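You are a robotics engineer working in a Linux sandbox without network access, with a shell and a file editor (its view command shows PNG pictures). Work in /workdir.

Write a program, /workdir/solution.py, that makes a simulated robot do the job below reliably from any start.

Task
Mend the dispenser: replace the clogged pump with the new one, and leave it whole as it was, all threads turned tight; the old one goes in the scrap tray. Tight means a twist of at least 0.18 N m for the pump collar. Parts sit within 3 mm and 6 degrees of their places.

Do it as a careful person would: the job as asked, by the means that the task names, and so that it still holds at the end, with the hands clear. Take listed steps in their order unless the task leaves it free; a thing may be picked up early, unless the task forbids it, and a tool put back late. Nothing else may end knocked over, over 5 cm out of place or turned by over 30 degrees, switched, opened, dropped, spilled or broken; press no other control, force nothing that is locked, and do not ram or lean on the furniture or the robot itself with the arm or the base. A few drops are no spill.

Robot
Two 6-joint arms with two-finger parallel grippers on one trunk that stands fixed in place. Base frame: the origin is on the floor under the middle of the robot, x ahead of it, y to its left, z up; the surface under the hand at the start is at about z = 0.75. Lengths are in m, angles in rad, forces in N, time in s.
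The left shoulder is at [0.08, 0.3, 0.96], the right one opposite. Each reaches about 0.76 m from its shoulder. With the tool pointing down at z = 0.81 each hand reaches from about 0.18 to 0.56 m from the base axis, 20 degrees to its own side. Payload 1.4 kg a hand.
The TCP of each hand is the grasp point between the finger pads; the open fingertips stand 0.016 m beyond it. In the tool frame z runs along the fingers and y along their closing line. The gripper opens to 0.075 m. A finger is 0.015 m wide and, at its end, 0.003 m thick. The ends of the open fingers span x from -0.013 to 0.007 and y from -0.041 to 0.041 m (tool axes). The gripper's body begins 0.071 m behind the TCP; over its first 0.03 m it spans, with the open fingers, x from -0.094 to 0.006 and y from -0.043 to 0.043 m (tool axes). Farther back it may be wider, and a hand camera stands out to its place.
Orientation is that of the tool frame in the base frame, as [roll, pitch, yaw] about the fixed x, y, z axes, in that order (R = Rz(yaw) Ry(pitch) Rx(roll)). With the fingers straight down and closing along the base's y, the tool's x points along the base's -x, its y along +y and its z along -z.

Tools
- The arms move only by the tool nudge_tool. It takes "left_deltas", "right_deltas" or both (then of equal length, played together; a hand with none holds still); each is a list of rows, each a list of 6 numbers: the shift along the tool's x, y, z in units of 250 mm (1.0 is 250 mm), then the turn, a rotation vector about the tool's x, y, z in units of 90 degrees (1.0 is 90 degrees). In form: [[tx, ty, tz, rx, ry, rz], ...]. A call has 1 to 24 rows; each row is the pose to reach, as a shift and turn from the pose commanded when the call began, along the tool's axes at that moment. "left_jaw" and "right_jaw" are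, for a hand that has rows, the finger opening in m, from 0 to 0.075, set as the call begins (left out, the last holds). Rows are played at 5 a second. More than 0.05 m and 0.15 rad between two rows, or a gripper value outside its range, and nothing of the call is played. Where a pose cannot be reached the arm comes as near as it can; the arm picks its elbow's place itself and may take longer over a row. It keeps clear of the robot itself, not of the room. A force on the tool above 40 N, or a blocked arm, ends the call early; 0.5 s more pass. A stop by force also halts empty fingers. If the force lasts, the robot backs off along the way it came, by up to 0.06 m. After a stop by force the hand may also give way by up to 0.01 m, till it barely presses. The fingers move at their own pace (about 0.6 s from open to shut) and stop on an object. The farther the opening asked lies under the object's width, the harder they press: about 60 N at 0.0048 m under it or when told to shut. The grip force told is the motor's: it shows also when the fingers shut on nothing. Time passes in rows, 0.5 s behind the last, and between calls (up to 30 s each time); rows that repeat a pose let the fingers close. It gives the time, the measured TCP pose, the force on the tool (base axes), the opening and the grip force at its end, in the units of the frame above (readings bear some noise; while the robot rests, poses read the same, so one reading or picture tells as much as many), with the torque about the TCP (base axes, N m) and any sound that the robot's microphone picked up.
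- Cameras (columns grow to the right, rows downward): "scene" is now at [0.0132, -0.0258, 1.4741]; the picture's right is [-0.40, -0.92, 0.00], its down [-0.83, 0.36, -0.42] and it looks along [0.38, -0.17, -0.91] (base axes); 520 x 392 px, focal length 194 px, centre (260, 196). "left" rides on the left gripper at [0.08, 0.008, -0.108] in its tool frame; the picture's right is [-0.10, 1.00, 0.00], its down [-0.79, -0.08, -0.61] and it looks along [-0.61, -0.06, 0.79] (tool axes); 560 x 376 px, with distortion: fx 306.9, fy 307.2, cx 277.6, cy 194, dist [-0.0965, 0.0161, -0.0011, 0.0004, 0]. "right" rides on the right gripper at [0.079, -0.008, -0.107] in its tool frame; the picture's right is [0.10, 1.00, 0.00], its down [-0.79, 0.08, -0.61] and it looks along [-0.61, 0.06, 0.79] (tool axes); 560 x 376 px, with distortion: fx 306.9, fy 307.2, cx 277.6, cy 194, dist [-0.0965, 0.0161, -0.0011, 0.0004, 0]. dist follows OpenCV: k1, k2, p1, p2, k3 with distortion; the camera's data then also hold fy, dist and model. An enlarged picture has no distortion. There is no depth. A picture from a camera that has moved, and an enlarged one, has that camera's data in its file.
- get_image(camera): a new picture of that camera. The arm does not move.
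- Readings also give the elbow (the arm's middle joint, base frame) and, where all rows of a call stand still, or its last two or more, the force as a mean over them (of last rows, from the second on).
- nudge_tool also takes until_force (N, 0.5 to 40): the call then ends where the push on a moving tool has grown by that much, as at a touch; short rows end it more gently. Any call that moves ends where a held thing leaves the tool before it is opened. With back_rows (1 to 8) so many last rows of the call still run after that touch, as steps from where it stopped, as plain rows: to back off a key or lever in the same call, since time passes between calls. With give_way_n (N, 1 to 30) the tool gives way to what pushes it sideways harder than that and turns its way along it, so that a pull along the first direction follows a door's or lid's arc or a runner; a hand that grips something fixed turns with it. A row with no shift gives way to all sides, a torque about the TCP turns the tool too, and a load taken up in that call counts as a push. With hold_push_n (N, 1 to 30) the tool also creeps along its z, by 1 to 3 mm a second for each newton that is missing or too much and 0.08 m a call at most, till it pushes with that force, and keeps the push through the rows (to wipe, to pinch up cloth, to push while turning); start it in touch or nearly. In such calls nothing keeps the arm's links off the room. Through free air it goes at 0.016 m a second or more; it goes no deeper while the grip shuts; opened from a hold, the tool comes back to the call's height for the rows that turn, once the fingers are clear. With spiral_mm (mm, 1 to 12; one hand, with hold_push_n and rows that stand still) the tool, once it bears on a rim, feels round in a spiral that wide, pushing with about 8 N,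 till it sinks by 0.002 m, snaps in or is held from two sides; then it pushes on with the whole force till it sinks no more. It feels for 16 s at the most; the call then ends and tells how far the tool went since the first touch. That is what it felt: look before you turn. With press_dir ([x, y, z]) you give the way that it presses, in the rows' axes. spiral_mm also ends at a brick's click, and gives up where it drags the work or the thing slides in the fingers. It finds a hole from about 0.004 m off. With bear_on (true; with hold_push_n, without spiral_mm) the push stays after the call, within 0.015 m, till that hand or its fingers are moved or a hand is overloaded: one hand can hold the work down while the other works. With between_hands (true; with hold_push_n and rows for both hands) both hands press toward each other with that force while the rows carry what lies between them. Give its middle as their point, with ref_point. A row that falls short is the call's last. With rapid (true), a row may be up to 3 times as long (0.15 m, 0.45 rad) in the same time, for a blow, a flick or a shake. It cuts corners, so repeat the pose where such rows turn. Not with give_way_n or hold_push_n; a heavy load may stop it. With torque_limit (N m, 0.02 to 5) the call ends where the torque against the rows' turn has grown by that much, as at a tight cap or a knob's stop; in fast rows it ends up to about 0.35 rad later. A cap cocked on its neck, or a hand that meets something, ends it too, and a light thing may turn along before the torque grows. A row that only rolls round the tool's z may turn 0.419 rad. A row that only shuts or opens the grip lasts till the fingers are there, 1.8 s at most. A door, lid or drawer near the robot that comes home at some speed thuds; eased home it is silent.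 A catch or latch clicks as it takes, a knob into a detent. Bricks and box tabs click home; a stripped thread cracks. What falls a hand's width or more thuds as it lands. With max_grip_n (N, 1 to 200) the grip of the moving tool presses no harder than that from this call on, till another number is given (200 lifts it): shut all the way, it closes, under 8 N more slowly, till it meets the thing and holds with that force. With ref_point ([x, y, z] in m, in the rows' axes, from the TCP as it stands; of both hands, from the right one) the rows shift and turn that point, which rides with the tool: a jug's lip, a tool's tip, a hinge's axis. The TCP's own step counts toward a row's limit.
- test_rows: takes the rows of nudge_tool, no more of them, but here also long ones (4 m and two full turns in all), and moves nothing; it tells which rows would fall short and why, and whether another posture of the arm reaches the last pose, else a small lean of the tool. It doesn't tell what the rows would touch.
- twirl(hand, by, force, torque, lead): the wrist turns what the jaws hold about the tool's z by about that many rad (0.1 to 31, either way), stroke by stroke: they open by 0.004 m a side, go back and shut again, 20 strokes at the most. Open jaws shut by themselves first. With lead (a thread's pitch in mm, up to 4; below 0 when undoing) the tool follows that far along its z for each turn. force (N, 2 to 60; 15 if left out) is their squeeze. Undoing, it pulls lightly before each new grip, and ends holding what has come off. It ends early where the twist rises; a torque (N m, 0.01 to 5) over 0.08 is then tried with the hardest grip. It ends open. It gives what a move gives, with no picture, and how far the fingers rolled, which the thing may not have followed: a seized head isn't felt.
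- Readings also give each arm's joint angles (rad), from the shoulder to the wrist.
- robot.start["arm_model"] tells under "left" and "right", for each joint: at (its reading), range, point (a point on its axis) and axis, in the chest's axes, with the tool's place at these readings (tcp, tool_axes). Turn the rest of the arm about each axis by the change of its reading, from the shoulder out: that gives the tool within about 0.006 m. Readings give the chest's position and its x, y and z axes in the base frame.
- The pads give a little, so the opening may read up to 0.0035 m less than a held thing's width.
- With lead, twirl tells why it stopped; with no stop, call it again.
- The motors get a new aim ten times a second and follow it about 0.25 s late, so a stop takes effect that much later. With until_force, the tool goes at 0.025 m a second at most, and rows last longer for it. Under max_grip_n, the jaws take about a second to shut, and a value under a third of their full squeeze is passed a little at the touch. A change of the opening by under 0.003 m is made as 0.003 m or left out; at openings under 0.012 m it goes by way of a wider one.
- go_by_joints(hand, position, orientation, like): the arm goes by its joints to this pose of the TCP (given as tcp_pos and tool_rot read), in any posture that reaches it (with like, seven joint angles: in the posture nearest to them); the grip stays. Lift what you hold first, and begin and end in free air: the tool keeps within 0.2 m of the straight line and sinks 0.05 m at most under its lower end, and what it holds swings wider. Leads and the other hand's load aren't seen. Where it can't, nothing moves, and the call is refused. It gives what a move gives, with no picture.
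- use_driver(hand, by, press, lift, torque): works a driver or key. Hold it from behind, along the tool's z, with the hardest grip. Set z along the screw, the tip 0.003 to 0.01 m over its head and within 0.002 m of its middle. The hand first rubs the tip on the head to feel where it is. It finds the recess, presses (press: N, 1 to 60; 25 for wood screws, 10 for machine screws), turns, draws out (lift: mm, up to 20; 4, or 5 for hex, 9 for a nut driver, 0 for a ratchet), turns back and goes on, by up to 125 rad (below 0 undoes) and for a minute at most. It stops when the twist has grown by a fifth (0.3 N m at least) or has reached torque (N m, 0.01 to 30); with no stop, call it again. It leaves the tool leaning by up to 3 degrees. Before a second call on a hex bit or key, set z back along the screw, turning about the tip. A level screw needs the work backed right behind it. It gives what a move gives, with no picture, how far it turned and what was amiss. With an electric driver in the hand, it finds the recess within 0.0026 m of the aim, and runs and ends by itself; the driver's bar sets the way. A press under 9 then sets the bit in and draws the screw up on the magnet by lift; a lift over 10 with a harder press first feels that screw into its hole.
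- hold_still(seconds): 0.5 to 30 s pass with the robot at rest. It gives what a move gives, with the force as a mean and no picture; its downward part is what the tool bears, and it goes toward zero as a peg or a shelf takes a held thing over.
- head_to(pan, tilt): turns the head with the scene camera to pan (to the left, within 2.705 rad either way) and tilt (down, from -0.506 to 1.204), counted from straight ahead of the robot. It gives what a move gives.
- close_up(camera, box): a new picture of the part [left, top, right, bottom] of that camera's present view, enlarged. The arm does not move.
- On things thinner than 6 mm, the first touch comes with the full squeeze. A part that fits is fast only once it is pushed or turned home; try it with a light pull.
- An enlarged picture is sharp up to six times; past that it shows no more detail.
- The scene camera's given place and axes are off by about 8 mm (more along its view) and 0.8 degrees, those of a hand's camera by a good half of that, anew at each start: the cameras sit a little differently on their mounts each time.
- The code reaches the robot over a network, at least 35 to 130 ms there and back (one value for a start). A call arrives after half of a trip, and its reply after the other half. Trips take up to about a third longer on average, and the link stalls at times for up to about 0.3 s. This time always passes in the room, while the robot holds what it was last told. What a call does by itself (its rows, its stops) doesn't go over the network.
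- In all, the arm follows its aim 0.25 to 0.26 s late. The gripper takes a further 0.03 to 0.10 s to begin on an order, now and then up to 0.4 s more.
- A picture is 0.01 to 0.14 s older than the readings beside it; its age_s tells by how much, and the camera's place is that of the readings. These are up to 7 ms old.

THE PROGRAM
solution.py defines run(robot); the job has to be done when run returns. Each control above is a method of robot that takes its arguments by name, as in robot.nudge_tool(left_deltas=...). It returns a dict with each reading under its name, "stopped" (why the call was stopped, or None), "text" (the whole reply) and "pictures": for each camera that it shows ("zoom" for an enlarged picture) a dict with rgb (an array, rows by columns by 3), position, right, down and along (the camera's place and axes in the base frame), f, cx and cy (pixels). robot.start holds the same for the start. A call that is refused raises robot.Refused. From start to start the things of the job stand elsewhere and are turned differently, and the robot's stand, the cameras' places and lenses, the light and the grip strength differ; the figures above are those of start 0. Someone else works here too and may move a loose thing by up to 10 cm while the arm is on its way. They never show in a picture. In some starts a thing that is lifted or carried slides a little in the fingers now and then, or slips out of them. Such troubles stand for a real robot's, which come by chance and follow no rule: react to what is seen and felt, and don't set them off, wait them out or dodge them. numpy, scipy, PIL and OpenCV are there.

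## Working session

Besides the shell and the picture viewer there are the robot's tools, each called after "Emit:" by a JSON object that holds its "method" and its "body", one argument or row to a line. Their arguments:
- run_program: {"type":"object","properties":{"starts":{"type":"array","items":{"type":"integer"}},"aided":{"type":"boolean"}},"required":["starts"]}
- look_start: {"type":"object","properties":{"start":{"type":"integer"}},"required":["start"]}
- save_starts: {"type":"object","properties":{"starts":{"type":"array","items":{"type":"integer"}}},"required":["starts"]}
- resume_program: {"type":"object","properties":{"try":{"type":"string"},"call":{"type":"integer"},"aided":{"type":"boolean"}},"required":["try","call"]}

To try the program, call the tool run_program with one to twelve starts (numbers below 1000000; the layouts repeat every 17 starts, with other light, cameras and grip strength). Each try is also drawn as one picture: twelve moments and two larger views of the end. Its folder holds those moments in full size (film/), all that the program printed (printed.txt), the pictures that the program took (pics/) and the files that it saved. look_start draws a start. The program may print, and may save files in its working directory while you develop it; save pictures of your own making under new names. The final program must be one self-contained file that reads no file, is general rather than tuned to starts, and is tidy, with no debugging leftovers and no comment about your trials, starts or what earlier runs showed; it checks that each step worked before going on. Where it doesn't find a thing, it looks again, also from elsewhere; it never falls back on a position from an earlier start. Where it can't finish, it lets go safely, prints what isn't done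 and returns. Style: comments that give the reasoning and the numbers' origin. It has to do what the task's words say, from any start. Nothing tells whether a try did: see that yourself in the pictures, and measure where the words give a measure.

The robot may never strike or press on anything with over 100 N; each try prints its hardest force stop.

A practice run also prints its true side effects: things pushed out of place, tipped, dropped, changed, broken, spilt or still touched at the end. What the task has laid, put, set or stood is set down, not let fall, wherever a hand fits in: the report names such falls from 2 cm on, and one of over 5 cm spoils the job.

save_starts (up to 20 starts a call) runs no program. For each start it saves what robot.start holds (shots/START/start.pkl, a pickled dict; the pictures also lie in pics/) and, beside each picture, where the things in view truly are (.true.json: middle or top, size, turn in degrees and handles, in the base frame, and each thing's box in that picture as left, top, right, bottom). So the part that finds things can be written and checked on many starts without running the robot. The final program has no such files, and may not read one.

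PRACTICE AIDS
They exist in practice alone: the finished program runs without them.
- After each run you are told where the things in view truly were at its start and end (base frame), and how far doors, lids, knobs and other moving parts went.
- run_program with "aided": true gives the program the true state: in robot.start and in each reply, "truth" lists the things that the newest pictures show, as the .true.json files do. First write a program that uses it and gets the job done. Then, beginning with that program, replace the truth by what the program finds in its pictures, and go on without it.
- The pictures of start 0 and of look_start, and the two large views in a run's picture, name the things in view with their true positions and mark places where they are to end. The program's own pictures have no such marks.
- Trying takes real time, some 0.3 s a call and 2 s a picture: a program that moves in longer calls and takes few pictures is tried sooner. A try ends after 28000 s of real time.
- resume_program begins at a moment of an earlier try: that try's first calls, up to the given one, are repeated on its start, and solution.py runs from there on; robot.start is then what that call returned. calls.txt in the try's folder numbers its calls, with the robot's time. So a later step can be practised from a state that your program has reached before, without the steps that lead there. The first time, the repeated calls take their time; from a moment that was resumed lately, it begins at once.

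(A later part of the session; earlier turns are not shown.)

```bash
cd /workdir && grep -n "def nozzle_error" -A70 solution.py; grep -n "nozzle_error" solution.py
```

```text
2366:    def nozzle_error(self):
2367-        """How far the nozzle points from where it did, give or take 1.5 degrees."""
2368-        world, tried = self.world, []
2369-        for _ in range(3):
2370-            # The bottle turns a little in the holder's fingers, so both turns are taken from one picture.
2371-            world.loosen("bottle", doubt(0, 0, 0, 6))
2372-            world.loosen("head", doubt(0, 0, 0, 8))
2373-            if self.find_nozzle(tried).gain["bottle"] > 12:  # about 25 from a side where the holder doesn't hide it
2374-                break
2375-        return yaw_of(inv(self.seats["head"]) @ world.between("bottle", "head"))
2376-
2377-    def aim_nozzle(self):
2378-        """Turns the head on its stem till the nozzle points as it did, to a quarter of the 6 degrees allowed."""
2379-        world = self.world
2380-        for turns_left in range(3, -1, -1):
2381-            off = self.nozzle_error()
2382-            if abs(off) < (1.5 if turns_left else 3.5) * DEG:
2383-                return
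2384-            if turns_left:
2385-                end = world.pose("head") @ spin(-np.clip(off, -np.pi / 2, np.pi / 2))
2386-                self.take("left", "head", self.choose_grip(["left"], "head", [(0, end)])[1])
2387-                world.rehang("head", "left")
2388-                self.move("left", self.holding("left", end))
2389-                self.settle("left", self.holding("left", end))
2390-                self.open("left", "bottle")
2391-                self.back_off("left")
2392-        raise Trouble("the nozzle does not point as it did")
2393-
2394-    def sits_right(self, name):
2395-        """Sees from two sides that a part fits the pictures better on its seat than 5 or 10 mm above it."""
2396-        # Off centre it looks raised from above, so the seat gets a lead: under half of what 5 mm would cost it.
2397-        world, scores, share = self.world, np.array([15.0, 0, 0]), 0
2398-        seat = shift(z=SEAT[name]) @ spin(yaw_of(world.between("bottle", name)))
2399-        for camera in HANDS:
2400-            self.see(camera, "bottle", around=self.neck())
2401-            view, fits = self.picture(camera, self.neck(), 0.012), []
2402-            with world.supposing():
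2403-                for z in (0, 5 * MM, 10 * MM):
2404-                    world.put(name, "bottle", shift(z=z) @ seat, doubt(0.8, 0.5, 0.7, 1))  # with the pump's play
2405-                    fits.append(world.match(camera, view, world.family("bottle"))[0])
2406-            scores += [max(fit.score, 0) for fit in fits]
2407-            share += fits[0].share[name] / 2
2408-        return scores.argmax() == 0 and share >= self.SEEN
2409-
2410-    def screw_on(self):
2411-        """Turns the collar down in steps, small ones once it begins to bite, until the twist is well over 0.18 N m."""
2412-        world = self.world
2413-        self.steady()
2414-        first, last = self.stroke()
2415-        self.take("left", "collar", self.at_collar(last))
2416-        heading, torque = last, 0
2417-        for _ in range(150):  # three turns take about 70 steps
2418-            step = 15 * DEG if torque < self.BITES else 4 * DEG
2419-            if heading - step < first - 5 * DEG:
2420-                self.regrip(heading, last)
2421-                heading = last
2422-            heading -= step
2423-            self.wind(-step)
2424-            self.move("left", self.at_collar(heading), load=3 * UP)
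2425-            self.check_grip("left", "collar")
2426-            torque = world.readings["left_moment"][2]
2427-            if torque > self.BITES:
2428-                torque = self.call("hold_still", seconds=1)["left_moment"][2]
2429-                if torque > self.TIGHT:
2430-                    break
2431-        else:
2432-            raise Trouble("the collar does not get tight")
2433-        self.open("left")
2434-        self.back_off("left")
2435-
2436-
2366:    def nozzle_error(self):
2381:            off = self.nozzle_error()
```

```bash
cd /workdir && ls runs | tail -30; for d in $(ls -d runs/*080*/ runs/*080*/*/ 2>/dev/null); do if [ -f $d/printed.txt ]; then echo "== $d"; cat $d/printed.txt | head -12; fi; done; cat /tmp/fin.py | head -40
```

```text
078_start1
078_start15
078_start6
079_start179
079_start180
079_start181
079_start182
079_start183
079_start184
079_start185
079_start186
079_start187
079_start188
079_start189
079_start190
080_start191
080_start192
080_start193
080_start194
080_start195
080_start196
080_start197
080_start198
080_start199
080_start200
080_start207
080_start224
081_start192
081_start207
081_start224
== runs/080_start191/
the dispenser is mended
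== runs/080_start192/
the collar is not where it was; looking again
the dispenser is mended
== runs/080_start193/
the dispenser is mended
== runs/080_start194/
the dispenser is mended
== runs/080_start195/
the collar is not where it was; looking again
the dispenser is mended
== runs/080_start196/
the dispenser is mended
== runs/080_start197/
the dispenser is mended
== runs/080_start198/
the dispenser is mended
== runs/080_start199/
the dispenser is mended
== runs/080_start200/
the dispenser is mended
== runs/080_start207/
the dispenser is mended
== runs/080_start224/
the dispenser is mended
# pictures of a final-build run by call number
import sys,glob,cv2,numpy as np
def pf(run,n):
    d=sorted(glob.glob(f'/workdir/runs/{run}*'))[0]
    L=[l.split() for l in open(d+'/calls.txt')]
    ns=[int(l[0]) for l in L if l[3] in('get_image','close_up')]
    F=sorted((f for f in glob.glob(d+'/pics/*.png') if '/000_' not in f),key=lambda f:int(f.split('/')[-1].split('_')[0]))
    assert len(F)==len(ns),(len(F),len(ns))
    k=min(range(len(ns)),key=lambda i:abs(ns[i]-n-.1)); return F[k],ns[k]
ims=[];sc=float(sys.argv[2]);cols=int(sys.argv[1])
for a in sys.argv[3:]:
    run,n=a.split(':'); f,n=pf(run,int(n)); im=cv2.imread(f); im=(255*(im/255.)**.7).astype(np.uint8); im=cv2.resize(im,None,fx=sc,fy=sc,interpolation=cv2.INTER_AREA)
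    cv2.putText(im,'%s:%d %s'%(run[-8:],n,f.split('_')[-1][:-4]),(3,im.shape[0]-5),0,.38,(0,255,255),1,cv2.LINE_AA); ims.append(im)
h=max(i.shape[0] for i in ims);w=max(i.shape[1] for i in ims)
W=np.zeros((h*((len(ims)+cols-1)//cols),w*cols,3),np.uint8)
for k,i in enumerate(ims): W[h*(k//cols):h*(k//cols)+i.shape[0],w*(k%cols):w*(k%cols)+i.shape[1]]=i
cv2.imwrite('/workdir/m.png',W)
```

```bash
cd /workdir && ls runs/080_start192 runs/080_start192/film; grep -n "is not where it was" -B25 -A12 solution.py | sed -n 1,90p; head -3 runs/080_start192/calls.txt | cut -c1-250; wc -l runs/080_start19[25]/calls.txt; ls runs/080_start192/*.png runs/080_start192/*.txt runs/080_start192/*.json 2>/dev/null
```

```text
runs/080_start192:
calls.txt
film
film.png
pics
printed.txt
solution.py

runs/080_start192/film:
00_0s.png
01_56s.png
02_89s.png
03_129s.png
04_191s.png
05_286s.png
06_358s.png
07_502s.png
08_682s.png
09_841s.png
10_984s.png
11_1102s.png
1302-            world.P = known.copy()
1303-            if camera in HANDS:  # the gears' play, and the picture's age
1304-                world.loosen(camera + " rest", min(far, 3 * MM) * np.repeat([1, 4], 3))
1305-            for root in roots:
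1306-                world.shake(root, self.FAR[doubted[root]])
1307-            fit, basis = world.match(camera, view, names)
1308-            if len(tries) < 2 or fit.found > self.SURE:  # so wide a search always finds something
1309-                tries.append((fit.score - 3 * sum(doubted.values()), world.P, fit, basis))
1310-            poor = [root for root in roots if fit.share[root] < self.SURE]
1311-            if not poor:
1312-                break
1313-            doubted.update(poor)
1314-        _, world.P, fit, basis = max(tries, key=lambda entry: entry[0])
1315-        if fit.found < self.SEEN or fit.score < 6:
1316-            world.P = known
1317-            return None
1318-        world.accept(fit, basis)
1319-        return fit
1320-
1321-    def must_see(self, camera, name, *more, **options):
1322-        """As see; the second picture, if one is needed, is a wider one."""
1323-        fit = self.see(camera, name, *more, **options) or self.see(camera, name, *more, margin=0.04)
1324-        if not fit:
1325-            if self.world.parent(self.world.root(name)) is None:
1326-                self.astray.add(self.world.root(name))
1327:            raise Trouble(f"the {name} is not where it was")
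1328-        return fit
1329-
1330-    def choose(self, camera, name, suspects, least=SEEN):
1331-        """Tries a thing in several places. Keeps the best and returns its frame, if one is good.
1332-
1333-        suspects: (picture, parent, frame, doubt) of each."""
1334-        world, tries = self.world, []
1335-        with world.supposing():
1336-            for view, *place in suspects:
1337-                world.put(name, *place)
1338-                fit, basis = world.match(camera, view, world.family(name))
1339-                if min(fit.found, fit.share[name]) > least and fit.gain[name] > 6:
--
1747-
1748-    def __init__(self, robot):
1749-        super().__init__(robot)
1750-        self.seats = {name: shift(z=z) for name, z in SEAT.items()}
1751-        self.home, self.steadied, self.fitted, self.searches = None, False, set(), Counter()
1752-
1753-    def on_bottle(self, name):
1754-        return self.world.parent(name) == "bottle"
1755-
1756-    def rise(self):
1757-        """Straight up, as nothing is known yet of what stands round the hands."""
1758-        for hand in HANDS:
1759-            self.move(hand, tool(self.world.place(hand) + 0.085 * UP, 0, 12 * DEG), load=FREE)
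1760-
1761-    def look_round(self, name):
1762-        """Searches for a lost thing with the hands' cameras, from more places each time. Tells whether it was found."""
1763-        for hand, T in islice(self.lookouts(self.world.place(name)), 2 + self.searches[name]):
1764-            self.travel(hand, T, jaw=0.075)
1765-            found = self.locate(hand, self.whole_picture(hand), name)
1766-            self.rest(hand)
1767-            if found:
1768-                return True
1769-        return False
1770-
1771-    def survey(self):
1772:        """Stands back and looks for what is not where it was: from the head, and else with the hands' cameras."""
1773-        world = self.world
1774-        for hand in HANDS:
1775-            self.rest(hand)
1776-        overview = self.table_picture()
1777-        for name in world.things:
1778-            if world.parent(name) is None and (name in self.astray or not self.see("scene", name)):
1779-                self.astray.add(name)
1780-                world.lose(name, world.pose(name))
1781-        lost = [name for name in world.things if name in self.astray]
1782-        for name in lost:
1783-            self.searches[name] += 1  # if it is lost a second time, the head's camera may have erred
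1784-            if self.searches[name] > 1 or "pump" in name:
--
2132-        def lying(place, z=0.0):
2133-            """The pump in the tray, on its flange and the end of its tube, the hand on top but for a roll."""
2134-            x, y, turn, roll = place
2135-            pump = shift(z=z) @ world.pose("scrap") @ lying_in_scrap(x, y, turn)
2136-            fingers = world.between("old pump", "right")[:3, 2]
2137-            return pump @ spin(roll - bearing(fingers))
2138-
2139-        # The tray's floor is 183 by 113 mm: these places leave 10 mm or more round the pump.
2140-        places = [(x, y, end + skew * DEG, roll * DEG) for x in (-0.012, 0, 0.012) for end in (0, np.pi)
2141-                  for y, skew in ((0, 0), (0, 15), (0, -15), (0, 30), (0, -30), (0.022, 0), (-0.022, 0))
2142-                  for roll in (0, -15, 15)]
2143-        hand_at = lambda place, z=0.0: self.holding("right", lying(place, z))
1 1.8 s nudge_tool
2 3.0 s nudge_tool
3 5.5 s nudge_tool
  795 runs/080_start192/calls.txt
  840 runs/080_start195/calls.txt
 1635 total
runs/080_start192/calls.txt
runs/080_start192/film.png
runs/080_start192/printed.txt
```

```bash
cd /workdir && for s in 192 195; do echo == $s; grep -n "head_to" runs/080_start$s/calls.txt | tr '\n' ';'; echo; done; grep -n "def survey" -A30 solution.py | sed -n 14,32p; grep -n "def table_picture" -A10 solution.py; for s in 192 195; do echo == $s; ls runs/080_start$s/pics | grep -E "scene.png" | tr '\n' ' '; echo; done
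```

```text
== 192
5:5 9.2 s head_to;412:412 646.1 s head_to;
== 195
5:5 9.2 s head_to;429:429 664.7 s head_to;
1784-            if self.searches[name] > 1 or "pump" in name:
1785-                self.fallen.add(name)
1786-            if self.searches[name] % 2 and self.locate("scene", overview, name):
1787-                continue
1788-            # The mending can go on without the old pump.
1789-            if not (self.look_round(name) or self.locate("scene", overview, name) or name == "old pump"):
1790-                raise Trouble(f"the {name} is not to be seen")
1791-        self.space.chart(overview)
1792-        if "spares" in lost and world.parent("new pump") == "spares":
1793-            # The head's camera errs by up to 3 cm, too much to work beside that tray. A close look mends most of it.
1794-            with suppress(NoRoom):
1795-                self.approach("left", "new pump", self.choose_grip(["left"], "new pump")[1])
1796-            self.rest("left")
1797-            self.space.chart(overview)
1798-
1799-    def strip(self, *names):
1800-        """Sees to it that these parts are on the table."""
1801-        for name in names:
1349:    def table_picture(self):
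1350-        """The part of the table that the hands reach, and a little more."""
1351-        self.call("head_to", pan=0, tilt=1.1)
1352-        self.whole_picture("scene")  # for where the camera is now
1353-        return self.picture("scene", lattice([0.17, 0.7], [-0.62, 0.56], [TABLE_Z]).reshape(-1, 3), 0)
1354-
1355-    def on_table(self, camera, overview, name):
1356-        """Suspects for a lost thing, picked by colour, each place in a picture that is enlarged to it."""
1357-        world, places = self.world, []
1358-        if SHAPES[name][0].colour:
1359-            for T in likely_places(overview, world.camera(camera), name):
== 192
000_scene.png 007_scene.png 456_scene.png 
== 195
000_scene.png 007_scene.png 470_scene.png 
```

View /workdir/runs/080_start192/film.png

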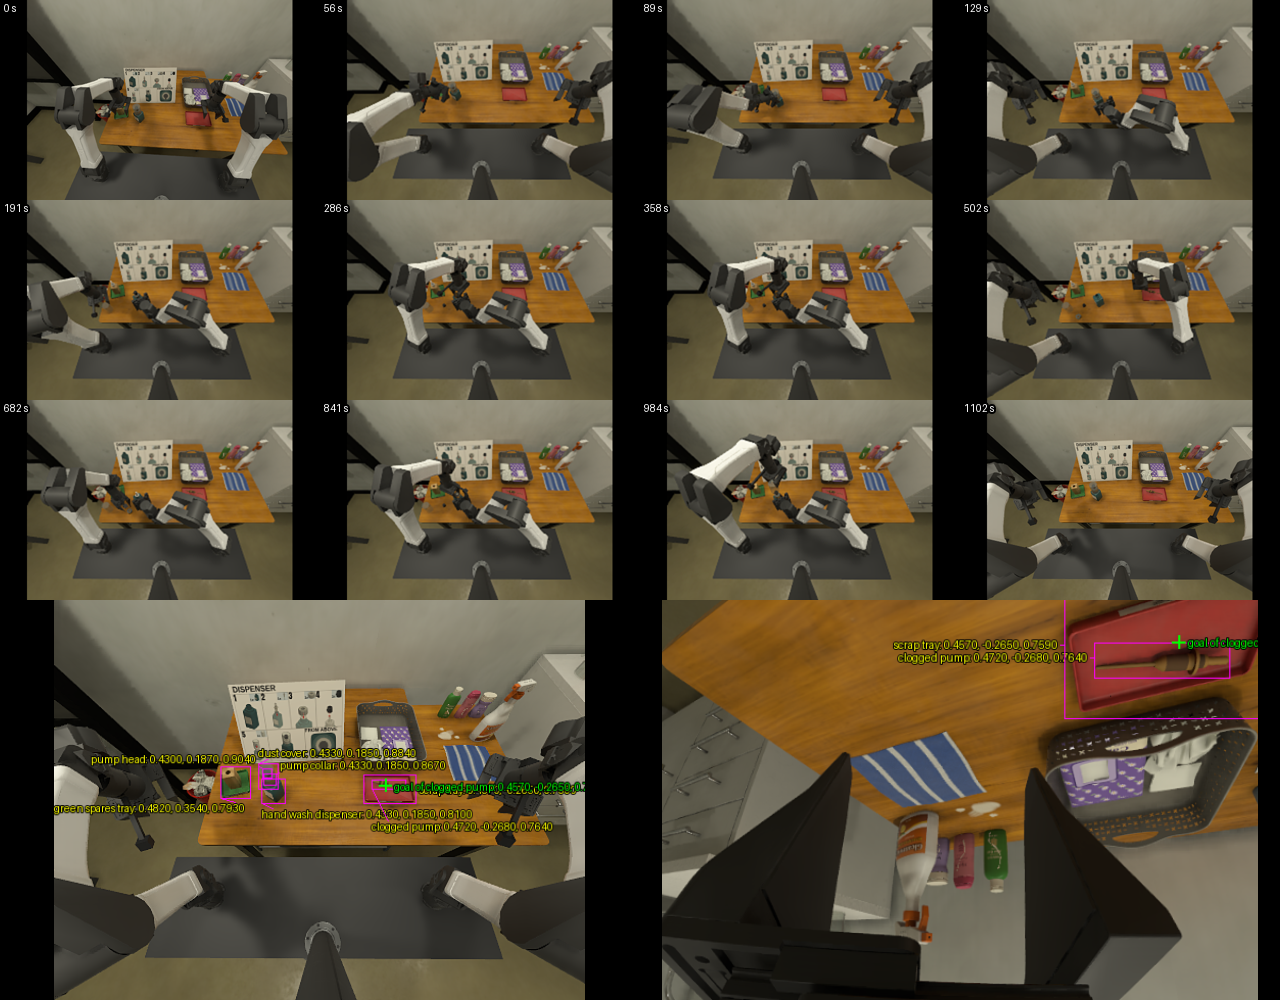

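View /workdir/runs/080_start195/film.png

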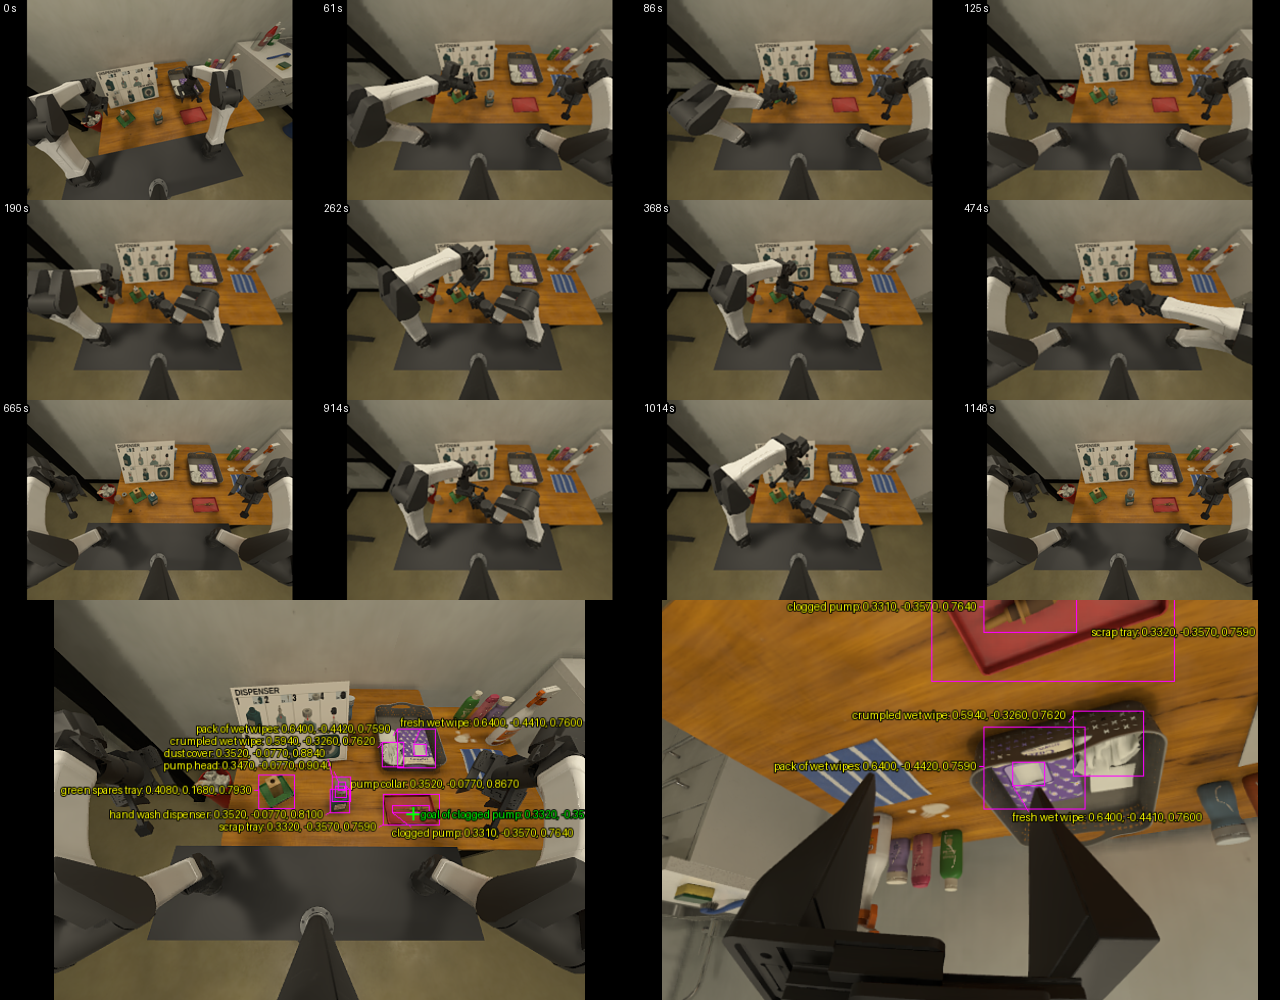

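```bash
cd /workdir && for p in "192 412" "195 429"; do set -- $p; echo == $1; awk -v n=$2 '$1>=n-16 && $1<=n+30' runs/080_start$1/calls.txt | awk '{printf "%s:%s ",$1,$4}'; echo; done
```

```text
== 192
396:nudge_tool 397:close_up 398:close_up 399:test_rows 400:nudge_tool 401:nudge_tool 402:nudge_tool 403:nudge_tool 404:test_rows 405:nudge_tool 406:test_rows 407:nudge_tool 408:nudge_tool 409:nudge_tool 410:nudge_tool 411:nudge_tool 412:head_to 413:get_image 414:close_up 415:close_up 416:close_up 417:close_up 418:close_up 419:close_up 420:close_up 421:nudge_tool 422:nudge_tool 423:close_up 424:nudge_tool 425:close_up 426:nudge_tool 427:close_up 428:nudge_tool 429:nudge_tool 430:nudge_tool 431:nudge_tool 432:nudge_tool 433:close_up 434:nudge_tool 435:nudge_tool 436:nudge_tool 437:nudge_tool 438:nudge_tool 439:nudge_tool 440:nudge_tool 441:get_image 442:nudge_tool 
== 195
413:nudge_tool 414:close_up 415:close_up 416:test_rows 417:nudge_tool 418:nudge_tool 419:nudge_tool 420:nudge_tool 421:test_rows 422:nudge_tool 423:test_rows 424:nudge_tool 425:nudge_tool 426:nudge_tool 427:nudge_tool 428:nudge_tool 429:head_to 430:get_image 431:close_up 432:close_up 433:close_up 434:close_up 435:close_up 436:close_up 437:close_up 438:nudge_tool 439:close_up 440:nudge_tool 441:close_up 442:nudge_tool 443:close_up 444:nudge_tool 445:nudge_tool 446:nudge_tool 447:close_up 448:nudge_tool 449:nudge_tool 450:nudge_tool 451:nudge_tool 452:nudge_tool 453:nudge_tool 454:nudge_tool 455:get_image 456:nudge_tool 457:close_up 458:nudge_tool 459:close_up 
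```

```bash
cd /workdir && python /tmp/fin.py 4 0.55 080_start192:397 080_start192:398 080_start192:414 080_start192:423 080_start195:414 080_start195:415 080_start195:431 080_start195:439
```

```text
(no output)
```

View /workdir/m.png

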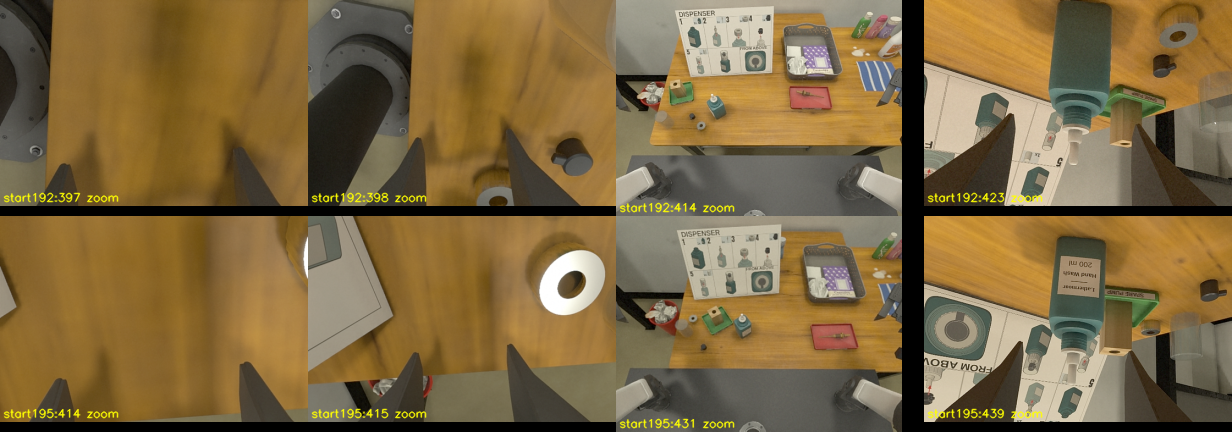

